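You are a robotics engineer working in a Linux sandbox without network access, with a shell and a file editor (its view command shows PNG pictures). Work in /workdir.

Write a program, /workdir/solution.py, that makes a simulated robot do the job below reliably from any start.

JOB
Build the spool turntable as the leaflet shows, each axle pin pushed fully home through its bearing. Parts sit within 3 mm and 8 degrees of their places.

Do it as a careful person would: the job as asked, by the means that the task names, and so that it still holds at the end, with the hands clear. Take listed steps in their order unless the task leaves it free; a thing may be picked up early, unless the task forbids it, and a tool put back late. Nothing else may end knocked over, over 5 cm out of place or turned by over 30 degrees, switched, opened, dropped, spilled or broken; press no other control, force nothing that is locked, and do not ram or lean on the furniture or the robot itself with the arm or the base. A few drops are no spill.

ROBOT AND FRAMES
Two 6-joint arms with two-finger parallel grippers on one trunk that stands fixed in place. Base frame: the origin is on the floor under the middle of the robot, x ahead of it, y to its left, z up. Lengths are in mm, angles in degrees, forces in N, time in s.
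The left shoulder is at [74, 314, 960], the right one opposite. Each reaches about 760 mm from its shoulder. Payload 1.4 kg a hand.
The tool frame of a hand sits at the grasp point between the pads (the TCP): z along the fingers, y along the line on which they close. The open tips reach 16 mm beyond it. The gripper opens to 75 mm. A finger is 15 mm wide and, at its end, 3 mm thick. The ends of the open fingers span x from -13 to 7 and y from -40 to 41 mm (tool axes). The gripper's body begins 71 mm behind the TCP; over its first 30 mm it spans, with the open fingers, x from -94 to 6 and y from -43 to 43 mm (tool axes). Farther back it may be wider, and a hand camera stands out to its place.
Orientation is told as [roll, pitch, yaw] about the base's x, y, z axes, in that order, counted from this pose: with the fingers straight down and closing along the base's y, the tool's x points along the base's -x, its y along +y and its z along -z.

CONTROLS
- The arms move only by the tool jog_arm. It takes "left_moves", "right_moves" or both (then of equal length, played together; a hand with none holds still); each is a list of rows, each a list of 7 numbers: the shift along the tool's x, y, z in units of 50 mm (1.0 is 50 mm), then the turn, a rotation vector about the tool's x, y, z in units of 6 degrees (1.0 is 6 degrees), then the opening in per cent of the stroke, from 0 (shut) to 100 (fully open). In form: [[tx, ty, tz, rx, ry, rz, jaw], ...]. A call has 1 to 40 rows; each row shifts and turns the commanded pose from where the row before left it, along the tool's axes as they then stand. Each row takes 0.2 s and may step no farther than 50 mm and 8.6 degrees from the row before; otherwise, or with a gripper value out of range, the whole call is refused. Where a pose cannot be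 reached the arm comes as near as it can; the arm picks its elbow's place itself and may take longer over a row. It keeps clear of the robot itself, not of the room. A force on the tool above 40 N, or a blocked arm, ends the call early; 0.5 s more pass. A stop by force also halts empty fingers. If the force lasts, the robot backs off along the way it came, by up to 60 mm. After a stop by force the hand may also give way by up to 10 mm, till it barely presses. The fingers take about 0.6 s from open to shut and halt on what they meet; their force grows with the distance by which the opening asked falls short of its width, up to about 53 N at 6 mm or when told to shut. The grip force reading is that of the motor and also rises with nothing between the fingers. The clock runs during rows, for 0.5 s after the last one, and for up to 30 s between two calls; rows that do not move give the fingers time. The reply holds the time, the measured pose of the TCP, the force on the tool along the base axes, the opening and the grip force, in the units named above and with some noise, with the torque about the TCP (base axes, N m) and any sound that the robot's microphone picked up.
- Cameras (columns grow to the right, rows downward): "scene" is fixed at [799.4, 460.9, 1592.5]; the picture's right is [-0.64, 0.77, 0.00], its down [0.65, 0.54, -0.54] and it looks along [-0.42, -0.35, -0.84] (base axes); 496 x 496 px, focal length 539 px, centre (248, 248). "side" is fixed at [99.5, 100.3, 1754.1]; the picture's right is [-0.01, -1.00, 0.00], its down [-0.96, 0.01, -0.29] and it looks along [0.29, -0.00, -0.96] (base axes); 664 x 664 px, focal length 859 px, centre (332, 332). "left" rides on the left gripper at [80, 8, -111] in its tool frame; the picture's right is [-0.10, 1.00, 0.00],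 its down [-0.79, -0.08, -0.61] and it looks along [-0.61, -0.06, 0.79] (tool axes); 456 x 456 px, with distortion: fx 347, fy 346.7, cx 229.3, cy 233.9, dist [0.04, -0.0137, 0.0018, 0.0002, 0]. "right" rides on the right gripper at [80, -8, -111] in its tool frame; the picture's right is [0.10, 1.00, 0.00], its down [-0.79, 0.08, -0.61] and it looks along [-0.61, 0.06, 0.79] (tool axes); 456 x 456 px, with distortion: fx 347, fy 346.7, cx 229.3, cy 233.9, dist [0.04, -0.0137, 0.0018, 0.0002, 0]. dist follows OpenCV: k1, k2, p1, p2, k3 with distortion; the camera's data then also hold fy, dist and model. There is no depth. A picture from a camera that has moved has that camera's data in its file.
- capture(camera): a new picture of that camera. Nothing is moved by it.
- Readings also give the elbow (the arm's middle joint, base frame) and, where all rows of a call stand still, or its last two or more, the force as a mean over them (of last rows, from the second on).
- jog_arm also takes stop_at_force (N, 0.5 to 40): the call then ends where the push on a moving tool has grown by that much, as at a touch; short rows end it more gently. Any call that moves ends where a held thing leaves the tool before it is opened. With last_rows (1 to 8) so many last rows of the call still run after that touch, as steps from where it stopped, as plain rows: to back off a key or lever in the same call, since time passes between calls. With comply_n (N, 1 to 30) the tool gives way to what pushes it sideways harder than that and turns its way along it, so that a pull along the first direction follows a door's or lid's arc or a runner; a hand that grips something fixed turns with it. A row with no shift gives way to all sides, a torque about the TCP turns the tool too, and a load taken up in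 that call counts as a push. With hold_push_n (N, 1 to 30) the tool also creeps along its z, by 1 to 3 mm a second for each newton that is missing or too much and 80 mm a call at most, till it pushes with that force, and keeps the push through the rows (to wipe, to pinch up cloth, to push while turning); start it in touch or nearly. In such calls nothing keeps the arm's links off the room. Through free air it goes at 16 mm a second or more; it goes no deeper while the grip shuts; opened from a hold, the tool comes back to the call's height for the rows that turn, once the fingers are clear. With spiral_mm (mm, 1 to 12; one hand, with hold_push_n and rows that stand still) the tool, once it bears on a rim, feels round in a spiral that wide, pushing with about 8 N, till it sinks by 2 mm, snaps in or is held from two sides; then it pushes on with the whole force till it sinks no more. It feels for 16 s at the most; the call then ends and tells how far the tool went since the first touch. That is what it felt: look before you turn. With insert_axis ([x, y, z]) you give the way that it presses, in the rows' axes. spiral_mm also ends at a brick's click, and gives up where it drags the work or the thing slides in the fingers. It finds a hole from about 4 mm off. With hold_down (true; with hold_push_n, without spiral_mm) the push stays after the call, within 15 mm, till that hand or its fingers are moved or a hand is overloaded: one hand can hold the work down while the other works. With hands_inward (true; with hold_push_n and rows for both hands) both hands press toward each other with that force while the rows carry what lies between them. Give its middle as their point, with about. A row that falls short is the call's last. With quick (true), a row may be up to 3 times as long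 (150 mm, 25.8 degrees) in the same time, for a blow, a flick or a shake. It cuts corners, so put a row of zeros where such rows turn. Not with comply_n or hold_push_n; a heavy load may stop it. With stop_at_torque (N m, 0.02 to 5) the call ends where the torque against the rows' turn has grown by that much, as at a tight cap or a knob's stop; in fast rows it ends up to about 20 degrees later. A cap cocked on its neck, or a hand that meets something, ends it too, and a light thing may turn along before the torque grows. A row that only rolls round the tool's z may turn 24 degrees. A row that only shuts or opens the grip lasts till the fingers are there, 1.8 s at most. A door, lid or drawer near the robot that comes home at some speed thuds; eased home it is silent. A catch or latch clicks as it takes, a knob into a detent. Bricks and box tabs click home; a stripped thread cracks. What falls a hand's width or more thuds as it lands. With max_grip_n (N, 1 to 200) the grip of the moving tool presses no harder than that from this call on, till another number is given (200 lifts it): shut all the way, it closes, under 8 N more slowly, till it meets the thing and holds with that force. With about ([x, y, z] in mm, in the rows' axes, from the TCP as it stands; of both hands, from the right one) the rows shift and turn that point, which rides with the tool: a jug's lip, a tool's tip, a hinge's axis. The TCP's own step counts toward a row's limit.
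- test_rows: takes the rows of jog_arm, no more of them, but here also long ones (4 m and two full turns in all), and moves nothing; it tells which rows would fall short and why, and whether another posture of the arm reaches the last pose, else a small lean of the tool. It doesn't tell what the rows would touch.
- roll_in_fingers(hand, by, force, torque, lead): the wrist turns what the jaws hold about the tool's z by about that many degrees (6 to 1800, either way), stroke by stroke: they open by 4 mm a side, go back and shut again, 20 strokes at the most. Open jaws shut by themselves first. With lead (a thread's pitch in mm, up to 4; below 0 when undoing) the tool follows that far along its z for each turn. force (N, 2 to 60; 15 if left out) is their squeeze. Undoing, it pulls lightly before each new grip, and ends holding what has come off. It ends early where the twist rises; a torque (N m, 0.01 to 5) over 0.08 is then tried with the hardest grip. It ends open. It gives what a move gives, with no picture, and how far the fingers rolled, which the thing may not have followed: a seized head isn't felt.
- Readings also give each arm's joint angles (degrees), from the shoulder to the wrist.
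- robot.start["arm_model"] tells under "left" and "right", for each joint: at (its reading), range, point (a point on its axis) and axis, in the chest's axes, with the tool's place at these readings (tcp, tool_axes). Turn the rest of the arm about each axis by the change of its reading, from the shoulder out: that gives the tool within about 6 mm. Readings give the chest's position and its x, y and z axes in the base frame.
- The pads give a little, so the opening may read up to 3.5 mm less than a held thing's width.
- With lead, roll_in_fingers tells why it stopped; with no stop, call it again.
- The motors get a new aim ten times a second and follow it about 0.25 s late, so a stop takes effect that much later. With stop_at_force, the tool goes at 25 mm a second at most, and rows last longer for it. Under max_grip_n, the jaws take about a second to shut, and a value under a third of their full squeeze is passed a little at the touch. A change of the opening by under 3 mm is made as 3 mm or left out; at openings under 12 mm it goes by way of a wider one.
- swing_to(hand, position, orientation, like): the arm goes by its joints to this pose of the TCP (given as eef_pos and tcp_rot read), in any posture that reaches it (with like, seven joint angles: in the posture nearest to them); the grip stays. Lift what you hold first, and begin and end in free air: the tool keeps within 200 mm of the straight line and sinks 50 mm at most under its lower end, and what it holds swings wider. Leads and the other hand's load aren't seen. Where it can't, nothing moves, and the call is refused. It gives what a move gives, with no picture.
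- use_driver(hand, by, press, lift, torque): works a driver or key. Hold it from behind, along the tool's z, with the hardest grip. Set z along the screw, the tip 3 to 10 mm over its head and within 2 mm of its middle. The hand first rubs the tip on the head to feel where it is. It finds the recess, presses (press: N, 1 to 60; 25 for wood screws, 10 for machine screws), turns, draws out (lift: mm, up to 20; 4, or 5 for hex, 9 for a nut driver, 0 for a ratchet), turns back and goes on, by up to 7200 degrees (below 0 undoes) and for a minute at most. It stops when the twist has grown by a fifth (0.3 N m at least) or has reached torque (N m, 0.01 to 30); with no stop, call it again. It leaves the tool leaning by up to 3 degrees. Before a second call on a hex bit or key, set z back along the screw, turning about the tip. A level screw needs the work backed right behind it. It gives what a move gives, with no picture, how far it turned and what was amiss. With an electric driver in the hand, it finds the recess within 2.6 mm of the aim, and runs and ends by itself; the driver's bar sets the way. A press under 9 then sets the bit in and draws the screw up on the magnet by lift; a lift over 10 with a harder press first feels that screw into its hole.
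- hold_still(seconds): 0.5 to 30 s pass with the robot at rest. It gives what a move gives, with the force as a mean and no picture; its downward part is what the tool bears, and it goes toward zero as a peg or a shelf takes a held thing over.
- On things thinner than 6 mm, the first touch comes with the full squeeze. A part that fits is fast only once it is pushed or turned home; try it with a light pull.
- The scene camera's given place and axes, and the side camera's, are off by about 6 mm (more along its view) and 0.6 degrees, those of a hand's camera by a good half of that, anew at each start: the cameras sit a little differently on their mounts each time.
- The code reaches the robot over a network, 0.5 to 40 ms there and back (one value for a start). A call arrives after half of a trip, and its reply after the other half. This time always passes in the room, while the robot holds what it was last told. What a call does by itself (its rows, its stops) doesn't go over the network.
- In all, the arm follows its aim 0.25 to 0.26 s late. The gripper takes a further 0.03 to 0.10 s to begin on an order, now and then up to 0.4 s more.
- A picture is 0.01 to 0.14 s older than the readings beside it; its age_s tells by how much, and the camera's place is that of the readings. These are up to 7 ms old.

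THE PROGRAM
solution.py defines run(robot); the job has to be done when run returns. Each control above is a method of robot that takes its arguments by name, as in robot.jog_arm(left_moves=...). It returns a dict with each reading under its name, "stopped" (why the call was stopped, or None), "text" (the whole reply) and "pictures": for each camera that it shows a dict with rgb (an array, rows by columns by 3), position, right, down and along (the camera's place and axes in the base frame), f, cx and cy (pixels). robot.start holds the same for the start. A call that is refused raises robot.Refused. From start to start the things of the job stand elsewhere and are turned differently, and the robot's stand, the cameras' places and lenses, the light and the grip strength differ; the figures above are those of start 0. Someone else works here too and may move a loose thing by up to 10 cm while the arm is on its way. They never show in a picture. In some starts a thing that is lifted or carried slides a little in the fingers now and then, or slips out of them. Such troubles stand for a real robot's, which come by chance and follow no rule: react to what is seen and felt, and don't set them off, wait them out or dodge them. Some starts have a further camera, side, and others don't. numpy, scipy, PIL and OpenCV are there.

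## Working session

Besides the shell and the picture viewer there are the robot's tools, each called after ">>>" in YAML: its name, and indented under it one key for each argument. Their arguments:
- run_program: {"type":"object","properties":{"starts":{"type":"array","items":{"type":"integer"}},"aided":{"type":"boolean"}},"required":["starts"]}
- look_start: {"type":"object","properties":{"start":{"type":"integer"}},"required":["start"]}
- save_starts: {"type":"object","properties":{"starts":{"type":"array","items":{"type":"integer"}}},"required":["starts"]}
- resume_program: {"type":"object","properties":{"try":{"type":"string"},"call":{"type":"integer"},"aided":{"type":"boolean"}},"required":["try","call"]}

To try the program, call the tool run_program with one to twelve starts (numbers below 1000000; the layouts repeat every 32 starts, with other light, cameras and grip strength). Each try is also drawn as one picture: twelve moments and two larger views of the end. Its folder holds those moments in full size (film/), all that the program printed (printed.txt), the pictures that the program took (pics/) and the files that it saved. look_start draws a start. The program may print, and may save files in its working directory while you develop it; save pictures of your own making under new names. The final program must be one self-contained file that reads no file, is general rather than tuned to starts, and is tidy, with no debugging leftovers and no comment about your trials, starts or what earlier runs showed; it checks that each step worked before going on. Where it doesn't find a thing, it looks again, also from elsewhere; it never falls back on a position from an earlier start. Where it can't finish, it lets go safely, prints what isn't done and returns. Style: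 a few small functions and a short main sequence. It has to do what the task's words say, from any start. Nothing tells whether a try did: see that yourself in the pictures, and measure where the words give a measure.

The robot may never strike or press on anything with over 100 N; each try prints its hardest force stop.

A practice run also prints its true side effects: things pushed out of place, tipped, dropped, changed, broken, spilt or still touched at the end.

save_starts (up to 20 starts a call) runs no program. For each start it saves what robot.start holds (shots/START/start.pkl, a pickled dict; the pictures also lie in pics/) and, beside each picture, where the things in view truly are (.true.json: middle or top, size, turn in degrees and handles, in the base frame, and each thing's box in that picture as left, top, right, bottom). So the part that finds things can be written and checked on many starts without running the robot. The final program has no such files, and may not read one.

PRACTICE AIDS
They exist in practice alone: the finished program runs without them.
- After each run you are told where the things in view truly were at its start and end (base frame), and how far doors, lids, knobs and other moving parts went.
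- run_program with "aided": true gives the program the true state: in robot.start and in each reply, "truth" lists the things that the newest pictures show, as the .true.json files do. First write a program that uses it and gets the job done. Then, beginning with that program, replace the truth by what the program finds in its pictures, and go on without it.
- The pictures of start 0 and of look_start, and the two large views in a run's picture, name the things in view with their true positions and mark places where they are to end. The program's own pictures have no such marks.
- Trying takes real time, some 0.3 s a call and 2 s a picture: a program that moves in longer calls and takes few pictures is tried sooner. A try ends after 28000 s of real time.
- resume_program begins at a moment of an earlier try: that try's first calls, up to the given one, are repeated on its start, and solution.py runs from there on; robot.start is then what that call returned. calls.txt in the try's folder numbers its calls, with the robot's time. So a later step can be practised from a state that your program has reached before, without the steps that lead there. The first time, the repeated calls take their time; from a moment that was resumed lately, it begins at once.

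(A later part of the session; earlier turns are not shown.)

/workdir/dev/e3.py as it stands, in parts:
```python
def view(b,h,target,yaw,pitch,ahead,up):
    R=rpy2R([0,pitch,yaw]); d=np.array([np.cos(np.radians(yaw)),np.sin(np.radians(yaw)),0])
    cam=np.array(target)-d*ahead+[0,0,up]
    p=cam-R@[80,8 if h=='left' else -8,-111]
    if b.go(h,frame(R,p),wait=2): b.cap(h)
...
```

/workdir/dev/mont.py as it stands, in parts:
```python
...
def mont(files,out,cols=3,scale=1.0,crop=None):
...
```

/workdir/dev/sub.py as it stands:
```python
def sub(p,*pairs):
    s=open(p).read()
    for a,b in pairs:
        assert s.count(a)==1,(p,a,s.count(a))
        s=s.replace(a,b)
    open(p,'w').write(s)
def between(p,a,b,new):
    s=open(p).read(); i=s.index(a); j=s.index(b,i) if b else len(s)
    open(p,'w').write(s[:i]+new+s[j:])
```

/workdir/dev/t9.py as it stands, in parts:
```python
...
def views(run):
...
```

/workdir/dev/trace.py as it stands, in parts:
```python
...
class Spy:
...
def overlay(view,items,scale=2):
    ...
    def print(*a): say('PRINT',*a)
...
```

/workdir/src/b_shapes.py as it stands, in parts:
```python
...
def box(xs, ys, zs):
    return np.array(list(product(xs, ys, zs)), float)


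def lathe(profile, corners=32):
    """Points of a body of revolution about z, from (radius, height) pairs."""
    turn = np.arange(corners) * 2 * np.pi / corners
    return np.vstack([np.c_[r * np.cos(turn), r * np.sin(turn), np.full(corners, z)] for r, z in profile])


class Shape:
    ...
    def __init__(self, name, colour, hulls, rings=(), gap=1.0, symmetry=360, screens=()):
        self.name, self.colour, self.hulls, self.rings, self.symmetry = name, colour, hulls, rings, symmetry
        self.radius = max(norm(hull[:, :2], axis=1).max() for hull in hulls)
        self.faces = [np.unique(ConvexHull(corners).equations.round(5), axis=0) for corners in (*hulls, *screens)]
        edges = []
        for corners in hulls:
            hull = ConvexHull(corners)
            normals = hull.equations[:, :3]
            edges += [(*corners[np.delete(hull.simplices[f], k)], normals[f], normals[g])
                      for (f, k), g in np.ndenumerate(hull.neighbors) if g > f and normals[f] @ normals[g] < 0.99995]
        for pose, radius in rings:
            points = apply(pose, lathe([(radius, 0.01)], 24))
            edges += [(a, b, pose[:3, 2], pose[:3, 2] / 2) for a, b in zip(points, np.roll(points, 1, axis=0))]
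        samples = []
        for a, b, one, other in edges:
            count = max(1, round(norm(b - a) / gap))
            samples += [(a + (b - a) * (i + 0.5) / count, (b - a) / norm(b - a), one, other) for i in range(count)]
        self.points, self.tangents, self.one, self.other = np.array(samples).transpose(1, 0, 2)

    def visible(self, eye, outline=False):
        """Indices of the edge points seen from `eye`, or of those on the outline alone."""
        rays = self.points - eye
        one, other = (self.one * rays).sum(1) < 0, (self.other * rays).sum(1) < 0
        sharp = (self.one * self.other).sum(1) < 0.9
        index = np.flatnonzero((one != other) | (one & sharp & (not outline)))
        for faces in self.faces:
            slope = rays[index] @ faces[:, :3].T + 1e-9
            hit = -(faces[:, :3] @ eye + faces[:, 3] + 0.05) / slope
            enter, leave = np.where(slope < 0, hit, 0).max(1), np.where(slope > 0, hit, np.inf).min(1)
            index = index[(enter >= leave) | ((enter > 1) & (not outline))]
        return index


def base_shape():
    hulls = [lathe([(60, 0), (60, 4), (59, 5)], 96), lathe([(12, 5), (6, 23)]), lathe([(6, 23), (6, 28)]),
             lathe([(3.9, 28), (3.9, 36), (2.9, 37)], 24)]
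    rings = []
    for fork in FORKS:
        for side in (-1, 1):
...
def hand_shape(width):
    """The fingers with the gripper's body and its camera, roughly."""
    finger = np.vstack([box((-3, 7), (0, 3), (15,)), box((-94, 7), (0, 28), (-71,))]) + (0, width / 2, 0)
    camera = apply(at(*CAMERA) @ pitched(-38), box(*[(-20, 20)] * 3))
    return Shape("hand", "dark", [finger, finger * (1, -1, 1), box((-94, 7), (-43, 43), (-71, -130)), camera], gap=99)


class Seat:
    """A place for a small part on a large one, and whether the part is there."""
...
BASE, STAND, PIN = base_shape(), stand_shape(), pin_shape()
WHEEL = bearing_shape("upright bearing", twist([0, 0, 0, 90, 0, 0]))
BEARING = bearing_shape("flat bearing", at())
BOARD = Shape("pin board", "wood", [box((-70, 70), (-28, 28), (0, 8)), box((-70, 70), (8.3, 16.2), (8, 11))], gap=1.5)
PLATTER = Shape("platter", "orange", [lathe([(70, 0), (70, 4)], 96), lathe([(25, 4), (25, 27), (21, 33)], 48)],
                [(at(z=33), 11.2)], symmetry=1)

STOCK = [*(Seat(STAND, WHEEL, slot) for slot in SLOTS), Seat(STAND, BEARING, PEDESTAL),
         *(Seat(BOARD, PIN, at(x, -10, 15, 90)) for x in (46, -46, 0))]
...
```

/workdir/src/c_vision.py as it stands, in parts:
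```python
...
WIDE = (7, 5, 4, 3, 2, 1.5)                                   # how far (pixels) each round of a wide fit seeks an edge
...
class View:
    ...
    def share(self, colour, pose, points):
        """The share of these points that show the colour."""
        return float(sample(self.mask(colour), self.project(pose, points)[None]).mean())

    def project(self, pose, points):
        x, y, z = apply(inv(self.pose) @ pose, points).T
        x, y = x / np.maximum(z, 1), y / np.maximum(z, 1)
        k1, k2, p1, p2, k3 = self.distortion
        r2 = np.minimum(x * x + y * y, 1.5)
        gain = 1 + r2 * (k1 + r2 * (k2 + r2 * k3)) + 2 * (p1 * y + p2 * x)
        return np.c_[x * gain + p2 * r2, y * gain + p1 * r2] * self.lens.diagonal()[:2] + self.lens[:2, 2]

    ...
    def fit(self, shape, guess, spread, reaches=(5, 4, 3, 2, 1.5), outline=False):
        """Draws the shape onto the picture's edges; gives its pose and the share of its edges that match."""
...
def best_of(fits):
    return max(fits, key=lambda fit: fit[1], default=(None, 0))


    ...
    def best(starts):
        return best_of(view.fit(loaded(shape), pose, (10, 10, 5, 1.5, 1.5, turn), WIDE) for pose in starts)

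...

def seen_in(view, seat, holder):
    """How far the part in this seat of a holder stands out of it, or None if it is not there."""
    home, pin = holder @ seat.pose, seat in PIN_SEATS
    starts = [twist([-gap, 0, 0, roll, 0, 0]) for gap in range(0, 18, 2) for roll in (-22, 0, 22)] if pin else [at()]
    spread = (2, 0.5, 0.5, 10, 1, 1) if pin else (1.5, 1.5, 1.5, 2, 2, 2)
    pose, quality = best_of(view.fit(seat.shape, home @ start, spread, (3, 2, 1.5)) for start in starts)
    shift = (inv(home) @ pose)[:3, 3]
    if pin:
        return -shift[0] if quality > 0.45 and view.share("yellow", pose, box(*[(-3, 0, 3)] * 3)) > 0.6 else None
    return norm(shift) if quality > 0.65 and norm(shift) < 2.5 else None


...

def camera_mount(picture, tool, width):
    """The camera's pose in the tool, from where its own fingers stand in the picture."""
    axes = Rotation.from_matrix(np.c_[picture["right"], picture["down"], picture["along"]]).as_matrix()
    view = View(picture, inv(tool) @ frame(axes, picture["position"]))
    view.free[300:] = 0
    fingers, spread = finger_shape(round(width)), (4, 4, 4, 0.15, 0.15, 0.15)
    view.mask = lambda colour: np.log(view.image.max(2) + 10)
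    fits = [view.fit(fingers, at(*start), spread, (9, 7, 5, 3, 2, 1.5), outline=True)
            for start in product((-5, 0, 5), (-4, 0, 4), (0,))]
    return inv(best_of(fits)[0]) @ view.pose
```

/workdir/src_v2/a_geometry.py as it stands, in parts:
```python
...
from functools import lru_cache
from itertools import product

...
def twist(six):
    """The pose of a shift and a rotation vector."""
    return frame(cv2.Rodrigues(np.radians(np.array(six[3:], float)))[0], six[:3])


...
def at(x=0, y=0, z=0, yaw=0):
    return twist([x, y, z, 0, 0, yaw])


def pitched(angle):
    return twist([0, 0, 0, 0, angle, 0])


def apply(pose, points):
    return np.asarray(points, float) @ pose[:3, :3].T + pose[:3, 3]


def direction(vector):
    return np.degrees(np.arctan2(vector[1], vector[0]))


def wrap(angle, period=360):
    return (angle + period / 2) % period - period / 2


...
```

```bash
cd /workdir; cp -r src src_v3; cat > /tmp/a.py <<'E'
exec(open('dev/sub.py').read())
sub('src/a_geometry.py',('from itertools import product','from itertools import combinations, product'))
sub('src/b_shapes.py',
('''        return index


def base_shape''','''        return index

    def distance(self, points):
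        """About how far the nearest of these points is from the bodies; below 0 it is inside one."""
        return min((points @ faces[:, :3].T + faces[:, 3]).max(1).min() for faces in self.faces)


def base_shape'''),
('camera], gap=99)','camera], gap=3)'),
('''STOCK = [*(Seat(STAND''','''HOLDERS, SMALL = (BASE, STAND, BOARD), (WHEEL, PIN, BEARING)

STOCK = [*(Seat(STAND'''),
('''[(at(z=33), 11.2)], symmetry=1)

HOLDERS''','''[(at(z=33), 11.2)], symmetry=1)
HOLDERS'''))
between('src/c_vision.py','def seen_in','def camera_mount','''def seen_in(view, seat, base):
    """How far the part in this seat of the base stands out of it, or None if it is not there."""
    home, pin = base @ seat.pose, seat.part is PIN
    starts = [twist([-gap, 0, 0, roll, 0, 0]) for gap in range(0, 18, 2) for roll in (-22, 0, 22)] if pin else [at()]
    spread = (2, 0.5, 0.5, 10, 1, 1) if pin else (1.5, 1.5, 1.5, 2, 2, 2)
    pose, quality = best_of(view.fit(seat.shape, home @ start, spread, (3, 2, 1.5)) for start in starts)
    shift = (inv(home) @ pose)[:3, 3]
    if pin:
        return -shift[0] if quality > 0.45 and colour_shown(view, PIN, pose) > 0.6 else None
    empty = seat.part is WHEEL and view.share("teal", home, box((-4, 0, 4), (-1, 1), (7,))) > 0.5
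    return norm(shift) if quality > 0.52 and norm(shift) < 3 and not empty else None


def colour_shown(view, part, pose):
    """The share of a pin's head, or of a bearing's seal, that shows its colour."""
    if part is PIN:
        return view.share("yellow", pose, box(*[(-3, 0, 3)] * 3))
    return max(view.share("red", pose @ face, lathe([(7.7, 0)])) for face, _ in part.rings[::3])


def follow(view, part, guess):
    """The pose of a loose small part that lies within some 15 mm of the guess, and how well it fits."""
    for step in (8, 3):
        starts = [at(*view.pose[:3, :2] @ shift) @ guess for shift in product((-step, 0, step), repeat=2)]
        guess, quality = best_of(view.fit(part, start, (5, 5, 5, 3, 3, 3), WIDE) for start in starts)
    return guess, quality


def loose_parts(view, part, table):
    """Fits a small part, in each way in which it can rest, to each blot of its colour."""
    mask = (view.mask(part.colour) * view.free).astype(np.uint8)
    if part is PIN:
        mask = cv2.erode(mask * (view.saturation > 0.42), np.ones((4, 4)))    # leaves out most of the wood
        rests = [(PIN, at(yaw=yaw) @ at(-6)) for yaw in range(0, 360, 30)]
        rests += [(PIN, at(yaw=yaw) @ pitched(-90)) for yaw in (0, 30, 60)]
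    else:
        rests = [(BEARING, at(z=-3)), *((WHEEL, at(z=3, yaw=yaw)) for yaw in range(0, 180, 20))]
    _, _, sizes, centres = cv2.connectedComponentsWithStats(cv2.dilate(mask, np.ones((7, 7))))
    for centre in centres[(sizes[:, 4] > 70) & (sizes[:, 4] < 5000)]:
        ray = view.pose[:3, :3] @ (*cv2.undistortPoints(centre, view.lens, view.distortion).ravel(), 1)
        place = at(*view.pose[:3, 3] + ray * (table + 9 - view.pose[2, 3]) / min(ray[2], -0.05))
        fits = [(*view.fit(shape, place @ rest, (8, 8, 6, 5, 5, 10), (10, *WIDE)), shape) for shape, rest in rests]
        for pose, _, shape in sorted(fits, key=lambda fit: fit[1])[-2:]:
            pose, quality = follow(view, shape, pose)
            if colour_shown(view, shape, pose) > 0.65 and abs(pose[2, 3] - table - 10) < 25:
                yield pose, quality, shape


''')
E
python3 /tmp/a.py; cat > dev/t9b.py <<'E'
exec(open('dev/t9.py').read().split("if __name__")[0])
for run in sys.argv[1:]:
    ims=[]; print(run); best={}
    for n,v,K,fl,T in views('runs/'+run):
        items=[]; t0=time.time(); table=K['base'][2,3]
        for part in (WHEEL,PIN):
            for pose,q,shape in loose_parts(v,part,table):
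                d=min((norm(np.array(t['centre'])-apply(pose,(10.5,0,0) if shape is PIN else (0,0,0))),tuple(int(c) for c in t['centre']),t['tilt']) for t in T if ('axle' if part is PIN else 'skate') in t['name'])
                if q>.6:
                    items.append((shape,pose)); best.setdefault((part.name[:3],*d[1:]) if d[0]<35 else 'FALSE',[]).append(f"{n}:{shape.name[0]}{q:.2f}/{np.degrees(np.arccos(abs(pose[2,2]))):.0f}"+('' if d[0]<35 else str(pose[:2,3].round())))
        ims.append(overlay(v,items,1,(0,0,456,365),text=f'{n} {time.time()-t0:.1f}s'))
    for t in T:
        if 'axle' in t['name'] or 'skate' in t['name']: best.setdefault(('pin' if 'axle' in t['name'] else 'upr',tuple(int(c) for c in t['centre']),t['tilt']),[])
    for k,x in best.items(): print('  ',k,' '.join(x))
    mont(ims,f'/tmp/m_{run}.png',4)
E
python3 dev/t9b.py 023_start3230 023_start3233 023_start3219 023_start3223 023_start3226
```

```text
023_start3230
   ('upr', (477, 37, 738), 0) 70:u0.71/2 70:f0.94/4 72:f0.76/4 80:u0.68/0 80:f0.92/3 82:f0.97/2
   ('upr', (503, 229, 741), 90) 72:u0.61/2 74:u0.68/0 74:u0.67/1 78:u0.72/2 78:u0.74/2 80:u0.65/3 80:u0.67/4 88:u0.66/2 88:u0.67/0
   ('upr', (453, 107, 741), 90) 72:u0.73/2 80:u0.71/2 80:u0.71/2 82:u0.64/3
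   ('pin', (355, 195, 745), 90) 72:p0.85/4 72:p0.85/4 74:p0.82/1 74:p0.92/1 78:p0.90/1 78:p0.90/1 80:p0.64/3
   ('pin', (396, 197, 737), 90) 72:p0.84/3 72:p0.84/3 78:p0.88/2 80:p0.60/2 80:p0.81/2
   FALSE 74:p0.66/7[529. 215.] 74:p0.64/90[536. 213.] 76:p0.63/4[501. 309.] 80:p0.78/2[512. 247.] 80:p0.62/2[505. 245.] 88:u0.69/1[746. 126.] 88:u0.73/1[745. 126.] 90:p0.62/20[478. 350.] 90:p0.65/80[505. 311.] 90:p0.64/8[501. 355.] 90:p0.67/7[501. 355.] 90:p0.65/5[690. 268.] 90:p0.65/7[690. 268.]
   ('upr', (427, 193, 733), 180) 78:f0.99/1 80:f0.97/2
   ('pin', (600, 16, 737), 90) 80:p0.79/5 80:p0.79/5 86:p0.89/4 88:p0.89/4 88:p0.89/4
023_start3233
   ('upr', (459, 17, 733), 0) 67:u0.85/1 67:f0.95/1 69:u0.62/4 69:f0.75/2 79:f0.95/1
   ('pin', (447, 100, 740), 101) 69:p0.60/2 69:p0.93/8 71:p0.77/7 71:p0.76/3 75:p0.82/86 75:p0.94/9 77:p0.92/10 79:p0.90/9 85:p0.62/9
   ('pin', (450, 53, 737), 90) 69:p0.85/2 69:p0.84/2 77:p0.83/3 77:p0.81/4 79:p0.83/0 79:p0.84/1
   FALSE 71:p0.81/1[541. 245.] 71:p0.70/2[540. 245.] 71:p0.64/8[539. 192.] 71:p0.76/5[548. 190.] 71:p0.82/90[558. 243.] 75:p0.62/0[544. 250.] 75:p0.72/7[547. 189.] 75:p0.84/8[559. 186.] 77:p0.75/1[554. 145.] 83:u0.66/5[774.  39.] 83:u0.65/1[776.  38.] 85:u0.62/3[750.  -1.] 85:u0.65/1[755.  -4.] 85:p0.64/3[693. 170.] 85:p0.62/4[693. 171.] 87:p0.68/6[704. 376.]
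   ('pin', (429, 167, 745), 90) 75:p0.60/88 75:p0.93/1 77:p0.90/1 77:p0.91/1
   ('upr', (552, 105, 751), 0) 77:u0.63/5 77:f0.72/5 83:f0.80/4 85:f0.67/6
   ('upr', (546, 77, 738), 30) 79:u0.69/2
   ('upr', (476, 184, 741), 90) 
023_start3219
   ('pin', (305, 95, 742), 90) 83:p0.82/1 85:p0.94/3 85:p0.95/3 93:p0.94/2
   FALSE 85:f0.77/4[511.  92.] 85:p0.63/3[453.  99.] 87:p0.71/88[533. 229.] 89:p0.60/88[629. 255.] 89:p0.75/85[629. 254.] 89:p0.60/4[623. 411.] 89:p0.64/5[623. 412.] 91:p0.62/4[644. 264.] 91:p0.67/6[638. 267.] 93:p0.92/9[506. 154.] 101:u0.66/1[699. 129.] 101:u0.73/0[698. 128.] 101:p0.60/87[491. 167.] 101:p0.70/11[655. 289.] 101:p0.70/13[652. 288.] 103:p0.60/14[505. 260.] 103:p0.61/88[520. 253.] 103:p0.64/8[667. 504.]
   ('pin', (301, 269, 745), 90) 85:p0.87/1 87:p0.64/89 87:p0.94/1
   ('pin', (305, 204, 745), 90) 85:p0.83/1 85:p0.83/1 87:p0.96/1 87:p0.96/1
   ('upr', (528, 466, 741), 90) 89:u0.76/0 89:u0.74/1
   ('upr', (433, 121, 741), 90) 91:u0.73/2
   ('upr', (486, 121, 751), 0) 91:u0.63/6 91:f0.68/4 93:u0.61/3 93:f0.72/4 101:f0.93/2
   ('upr', (362, 99, 746), 90) 
023_start3223
   ('upr', (489, 282, 751), 0) 57:u0.66/7 57:f0.78/2 59:u0.81/2 59:f0.93/0 61:f0.72/4 73:f0.97/1
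   ('pin', (297, 280, 745), 90) 57:p0.61/1 57:p0.93/3 57:p0.92/2
   ('pin', (312, 324, 745), 90) 57:p0.87/1 57:p0.86/1
   ('pin', (327, 367, 745), 90) 57:p0.80/1
   FALSE 57:p0.68/7[442. 368.] 61:p0.69/13[439. 407.] 61:p0.62/2[645. 341.] 61:p0.62/1[641. 340.] 73:p0.69/6[618. 492.]
   ('upr', (361, 350, 741), 90) 
   ('upr', (403, 232, 741), 90) 
   ('upr', (458, 180, 741), 90) 
023_start3226Traceback (most recent call last):
  File "/workdir/dev/t9b.py", line 8, in <module>
    d=min((norm(np.array(t['centre'])-apply(pose,(10.5,0,0) if shape is PIN else (0,0,0))),tuple(int(c) for c in t['centre']),t['tilt']) for t in T if ('axle' if part is PIN else 'skate') in t['name'])
ValueError: min() iterable argument is empty
```

View /tmp/m_023_start3223.png

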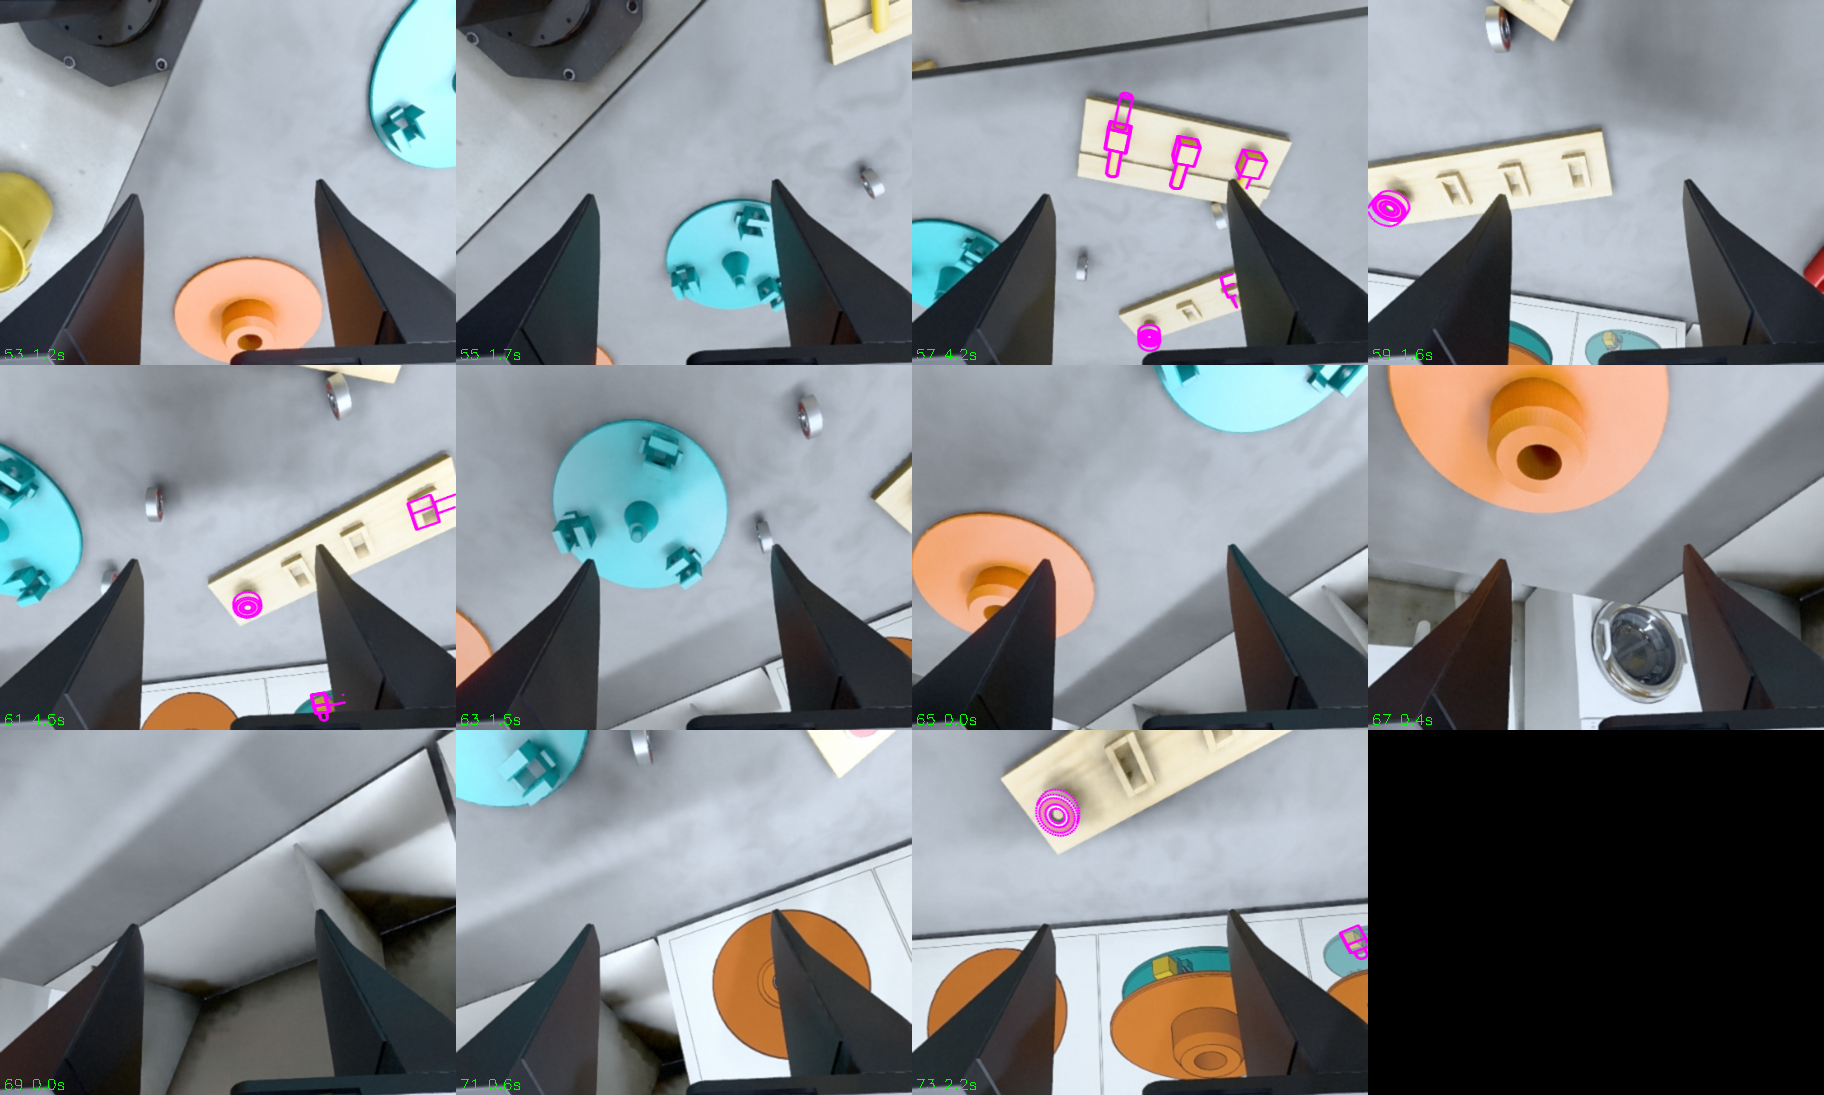

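```bash
cd /workdir; cat > /tmp/a.py <<'E'
exec(open('dev/t9.py').read().split("if __name__")[0])
ims=[]
for run,ns in (('023_start3223',(55,57,59,61,63)),('023_start3233',(69,71,75,77,85)),('023_start3230',(72,78,80,88,90)),('023_start3219',(85,89,91,93,103))):
    for n,v,K,fl,T in views('runs/'+run):
        if n not in ns: continue
        table=K['base'][2,3]
        mask=(v.mask('red')*v.free).astype(np.uint8)
        _,_,sizes,centres=cv2.connectedComponentsWithStats(cv2.dilate(mask,np.ones((7,7))))
        rests = [(BEARING, at(z=-3)), *((WHEEL, at(z=3, yaw=yaw)) for yaw in range(0, 180, 20))]
        for centre,sz in zip(centres,sizes[:,4]):
            if sz>5000: continue
            ray = v.pose[:3, :3] @ (*cv2.undistortPoints(centre, v.lens, v.distortion).ravel(), 1)
            place = at(*v.pose[:3, 3] + ray * (table + 9 - v.pose[2, 3]) / min(ray[2], -0.05))
            d=min((norm(np.array(t['centre'])-place[:3,3]),tuple(int(c) for c in t['centre']),t['tilt'],t['yaw']) for t in T if 'skate' in t['name'])
            if d[0]>35 or d[2]!=90: continue
            fits=[(*v.fit(s,place@r,(8,8,6,5,5,10),(10,*WIDE)),s) for s,r in rests]
            pose,q,s=best_of(fits); pose,q2=follow(v,s,pose)
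            print(run[-4:],n,sz,s.name[:4],f'{q:.2f} {q2:.2f} sh {colour_shown(v,s,pose):.2f}','yaw err',round(wrap(direction(pose[:3,1])-d[3]-90,90)),'z',round(pose[2,3]-table))
            c=centre.astype(int); cr=(max(0,c[0]-30),max(0,c[1]-30),max(0,c[0]-30)+60,max(0,c[1]-30)+60)
            ims+=[overlay(v,[],3,cr,gamma=1),overlay(v,[(s,pose)],3,cr,text=f'{n} {q2:.2f}')]
mont(ims,'/tmp/m.png',10)
E
python3 /tmp/a.py
```

```text
3223 55 94 upri 0.63 0.67 sh 0.00 yaw err 9 z 9
3223 55 56 upri 0.49 0.67 sh 0.02 yaw err 11 z 5
3223 59 49 upri 0.83 0.85 sh 0.00 yaw err -35 z 13
3223 59 216 upri 0.47 0.50 sh 0.03 yaw err -34 z 9
3223 61 164 upri 0.84 0.98 sh 0.00 yaw err -32 z 5
3223 61 133 upri 0.48 0.74 sh 0.04 yaw err 6 z 6
3223 61 163 upri 0.79 0.77 sh 0.25 yaw err -6 z 14
3223 61 127 upri 0.33 0.66 sh 0.56 yaw err 3 z 5
3223 61 125 upri 0.51 0.49 sh 0.09 yaw err -37 z 13
3223 63 180 upri 0.55 0.57 sh 0.13 yaw err 21 z 13
3223 63 129 upri 0.47 0.46 sh 0.01 yaw err 13 z 12
3230 72 651 upri 0.68 0.71 sh 0.52 yaw err -19 z 13
3230 72 479 upri 0.54 0.73 sh 0.96 yaw err 4 z 11
3230 78 187 upri 0.52 0.63 sh 0.00 yaw err 8 z 18
3230 78 488 upri 0.77 0.74 sh 0.89 yaw err -1 z 9
3230 80 705 upri 0.64 0.67 sh 0.95 yaw err -1 z 10
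3230 80 421 upri 0.72 0.71 sh 0.69 yaw err -2 z 10
3230 88 96 upri 0.72 0.71 sh 0.08 yaw err 1 z 10
3230 88 752 upri 0.64 0.67 sh 0.79 yaw err -1 z 12
3230 88 64 upri 0.39 0.71 sh 0.08 yaw err 1 z 10
3230 90 213 upri 0.47 0.62 sh 0.61 yaw err -1 z 11
3230 90 164 upri 0.53 0.56 sh 0.02 yaw err 14 z 13
3219 89 358 upri 0.76 0.74 sh 0.67 yaw err -5 z 13
3219 91 183 upri 0.59 0.72 sh 0.26 yaw err -24 z 4
3219 91 180 upri 0.51 0.68 sh 0.22 yaw err -10 z 10
3219 93 63 upri 0.58 0.62 sh 0.00 yaw err 25 z 10
3219 93 71 upri 0.37 0.37 sh 0.00 yaw err -20 z 12
```

View /tmp/m.png

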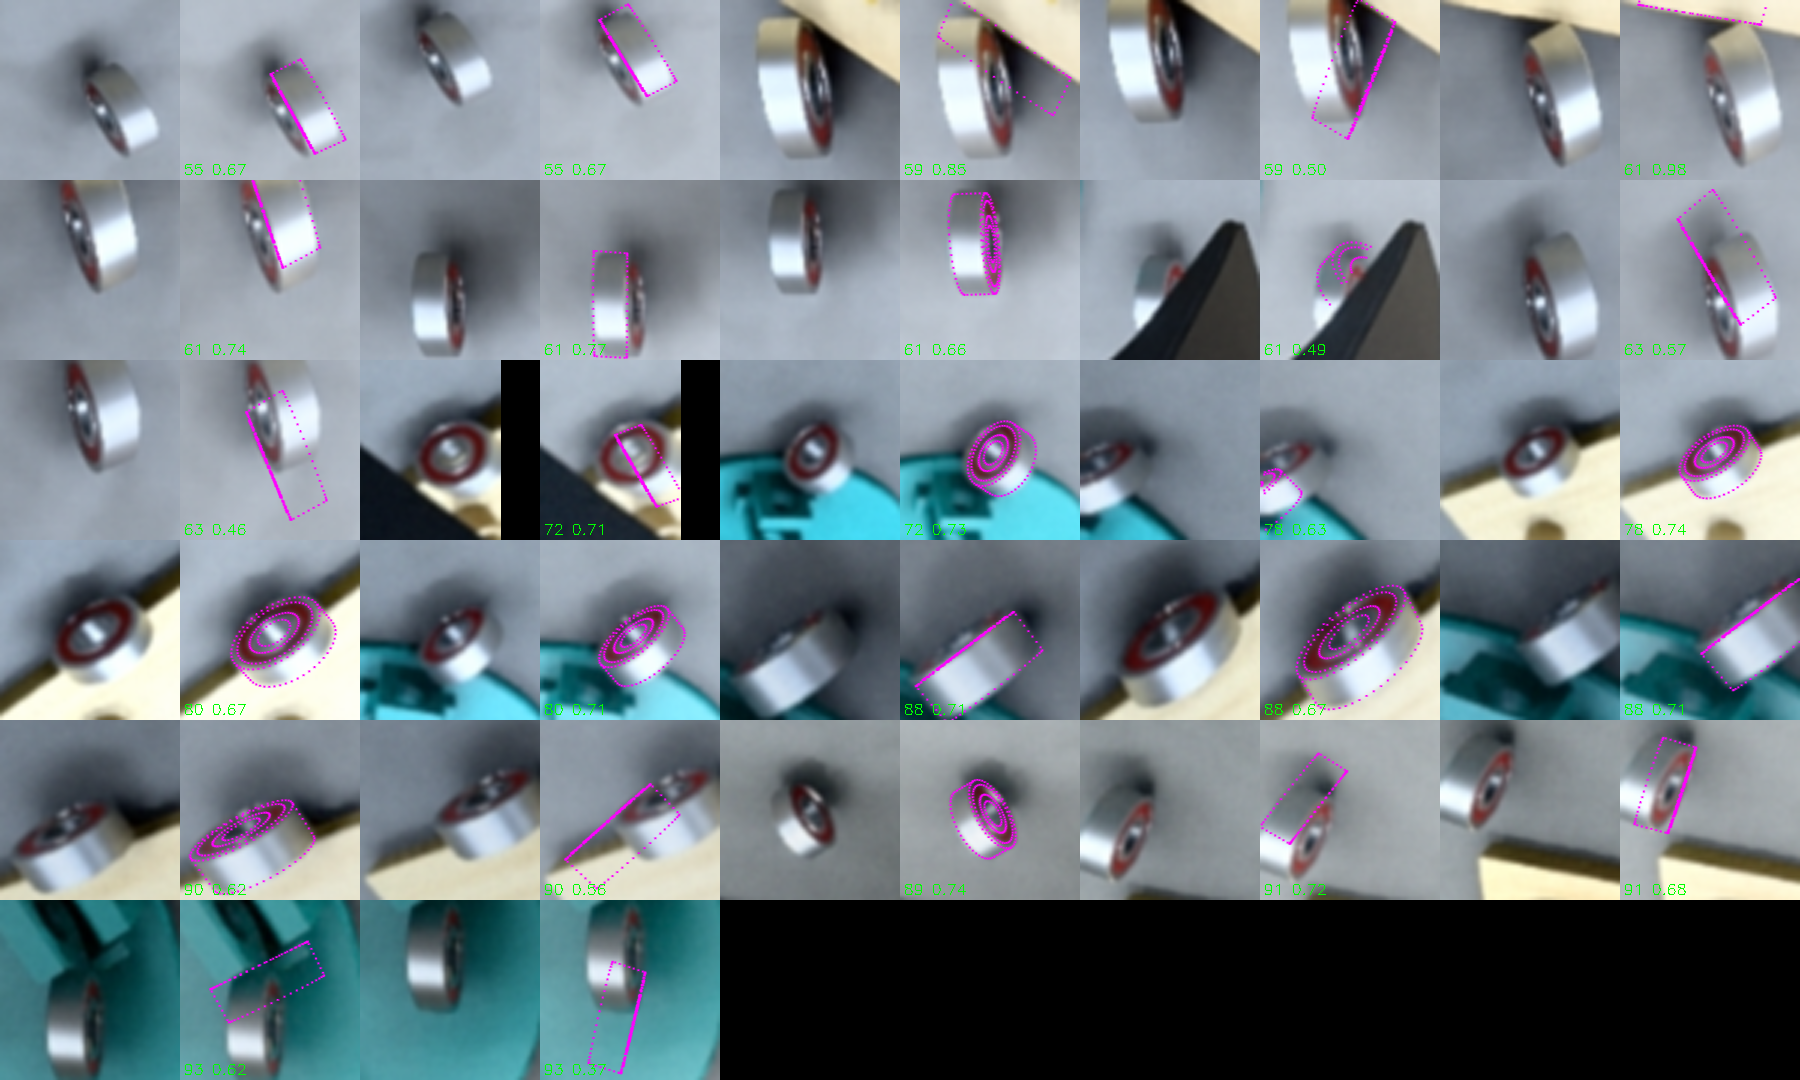

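```bash
cd /workdir; cat > /tmp/b.py <<'E'
exec(open('dev/sub.py').read())
sub('src/b_shapes.py',
('''        index = np.flatnonzero((one != other) | (one & sharp & (not outline)))
''','''        grazed = (self.one * rays).sum(1) > -0.15 * norm(rays, axis=1)
        index = np.flatnonzero((one != other) | (one & sharp & ~(self.ring & grazed) & (not outline)))
'''),
('''.transpose(1, 0, 2)
''','''.transpose(1, 0, 2)
        self.ring = norm(self.other, axis=1) < 0.6
'''))
between('src/c_vision.py','def follow','def camera_mount','''def fit_loose(view, part, guess):
    """The pose of a loose small part, and a merit made up of its edges and its colour."""
    pose, quality = view.fit(part, guess, (5, 5, 5, 3, 3, 6), WIDE)
    return pose, 0.7 * quality + 0.3 * colour_shown(view, part, pose), part


def follow(view, part, guess):
    """The pose of a loose small part that lies within some 15 mm of the guess, and its merit."""
    for step in (8, 3):
        shifts = product((-step, 0, step), repeat=2)
        guess, merit, _ = best_of(fit_loose(view, part, at(*view.pose[:3, :2] @ shift) @ guess) for shift in shifts)
    return guess, merit


def loose_parts(view, part, table):
    """Fits a small part, in each way in which it can rest, to each blot of its colour."""
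    mask = (view.mask(part.colour) * view.free).astype(np.uint8)
    if part is PIN:
        mask = cv2.erode(mask * (view.saturation > 0.42), np.ones((4, 4)))    # leaves out most of the wood
        rests = [(PIN, at(yaw=yaw) @ at(-6)) for yaw in range(0, 360, 30)]
        rests += [(PIN, at(yaw=yaw) @ pitched(-90)) for yaw in (0, 30, 60)]
    else:
        rests = [(BEARING, at(z=-3)), *((WHEEL, at(yaw=yaw) @ at(0, 3)) for yaw in range(0, 360, 15))]
    _, _, sizes, centres = cv2.connectedComponentsWithStats(cv2.dilate(mask, np.ones((13, 13))))
    for centre in centres[(sizes[:, 4] > 220) & (sizes[:, 4] < 6000)]:
        ray = view.pose[:3, :3] @ (*cv2.undistortPoints(centre, view.lens, view.distortion).ravel(), 1)
        place = at(*view.pose[:3, 3] + ray * (table + 10 - view.pose[2, 3]) / min(ray[2], -0.05))
        fits = sorted((fit_loose(view, shape, place @ rest) for shape, rest in rests), key=lambda fit: fit[1])
        yield best_of((*follow(view, shape, pose), shape) for pose, _, shape in fits[-3:])


''')
E
python3 /tmp/b.py; cat > /tmp/a.py <<'E'
exec(open('dev/t9.py').read().split("if __name__")[0])
ims=[]
for run,ns in (('023_start3223',(55,57,59,61,63)),('023_start3233',(69,71,75,77,85)),('023_start3230',(72,78,80,88,90)),('023_start3219',(85,89,91,93,103))):
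    for n,v,K,fl,T in views('runs/'+run):
        if n not in ns: continue
        table=K['base'][2,3]
        for pose,q,s in loose_parts(v,WHEEL,table):
            d=min((norm(np.array(t['centre'])-pose[:3,3]),tuple(int(c) for c in t['centre']),t['tilt'],t['yaw']) for t in T if 'skate' in t['name'])
            if d[0]>35 and q<.6: continue
            c=v.project(pose,[(0,0,0)])[0].astype(int); cr=(max(0,c[0]-30),max(0,c[1]-30),max(0,c[0]-30)+60,max(0,c[1]-30)+60)
            if c[0]>440 or c[1]>440: continue
            ims+=[overlay(v,[(s,pose)],3,cr,text=f'{n} {q:.2f} z{pose[2,3]-table:.0f} {"F" if d[0]>35 else ""}')]
mont(ims,'/tmp/m.png',10)
E
time python3 /tmp/a.py
```

```text
real	0m44.789s
user	0m44.640s
sys	0m0.118s
```

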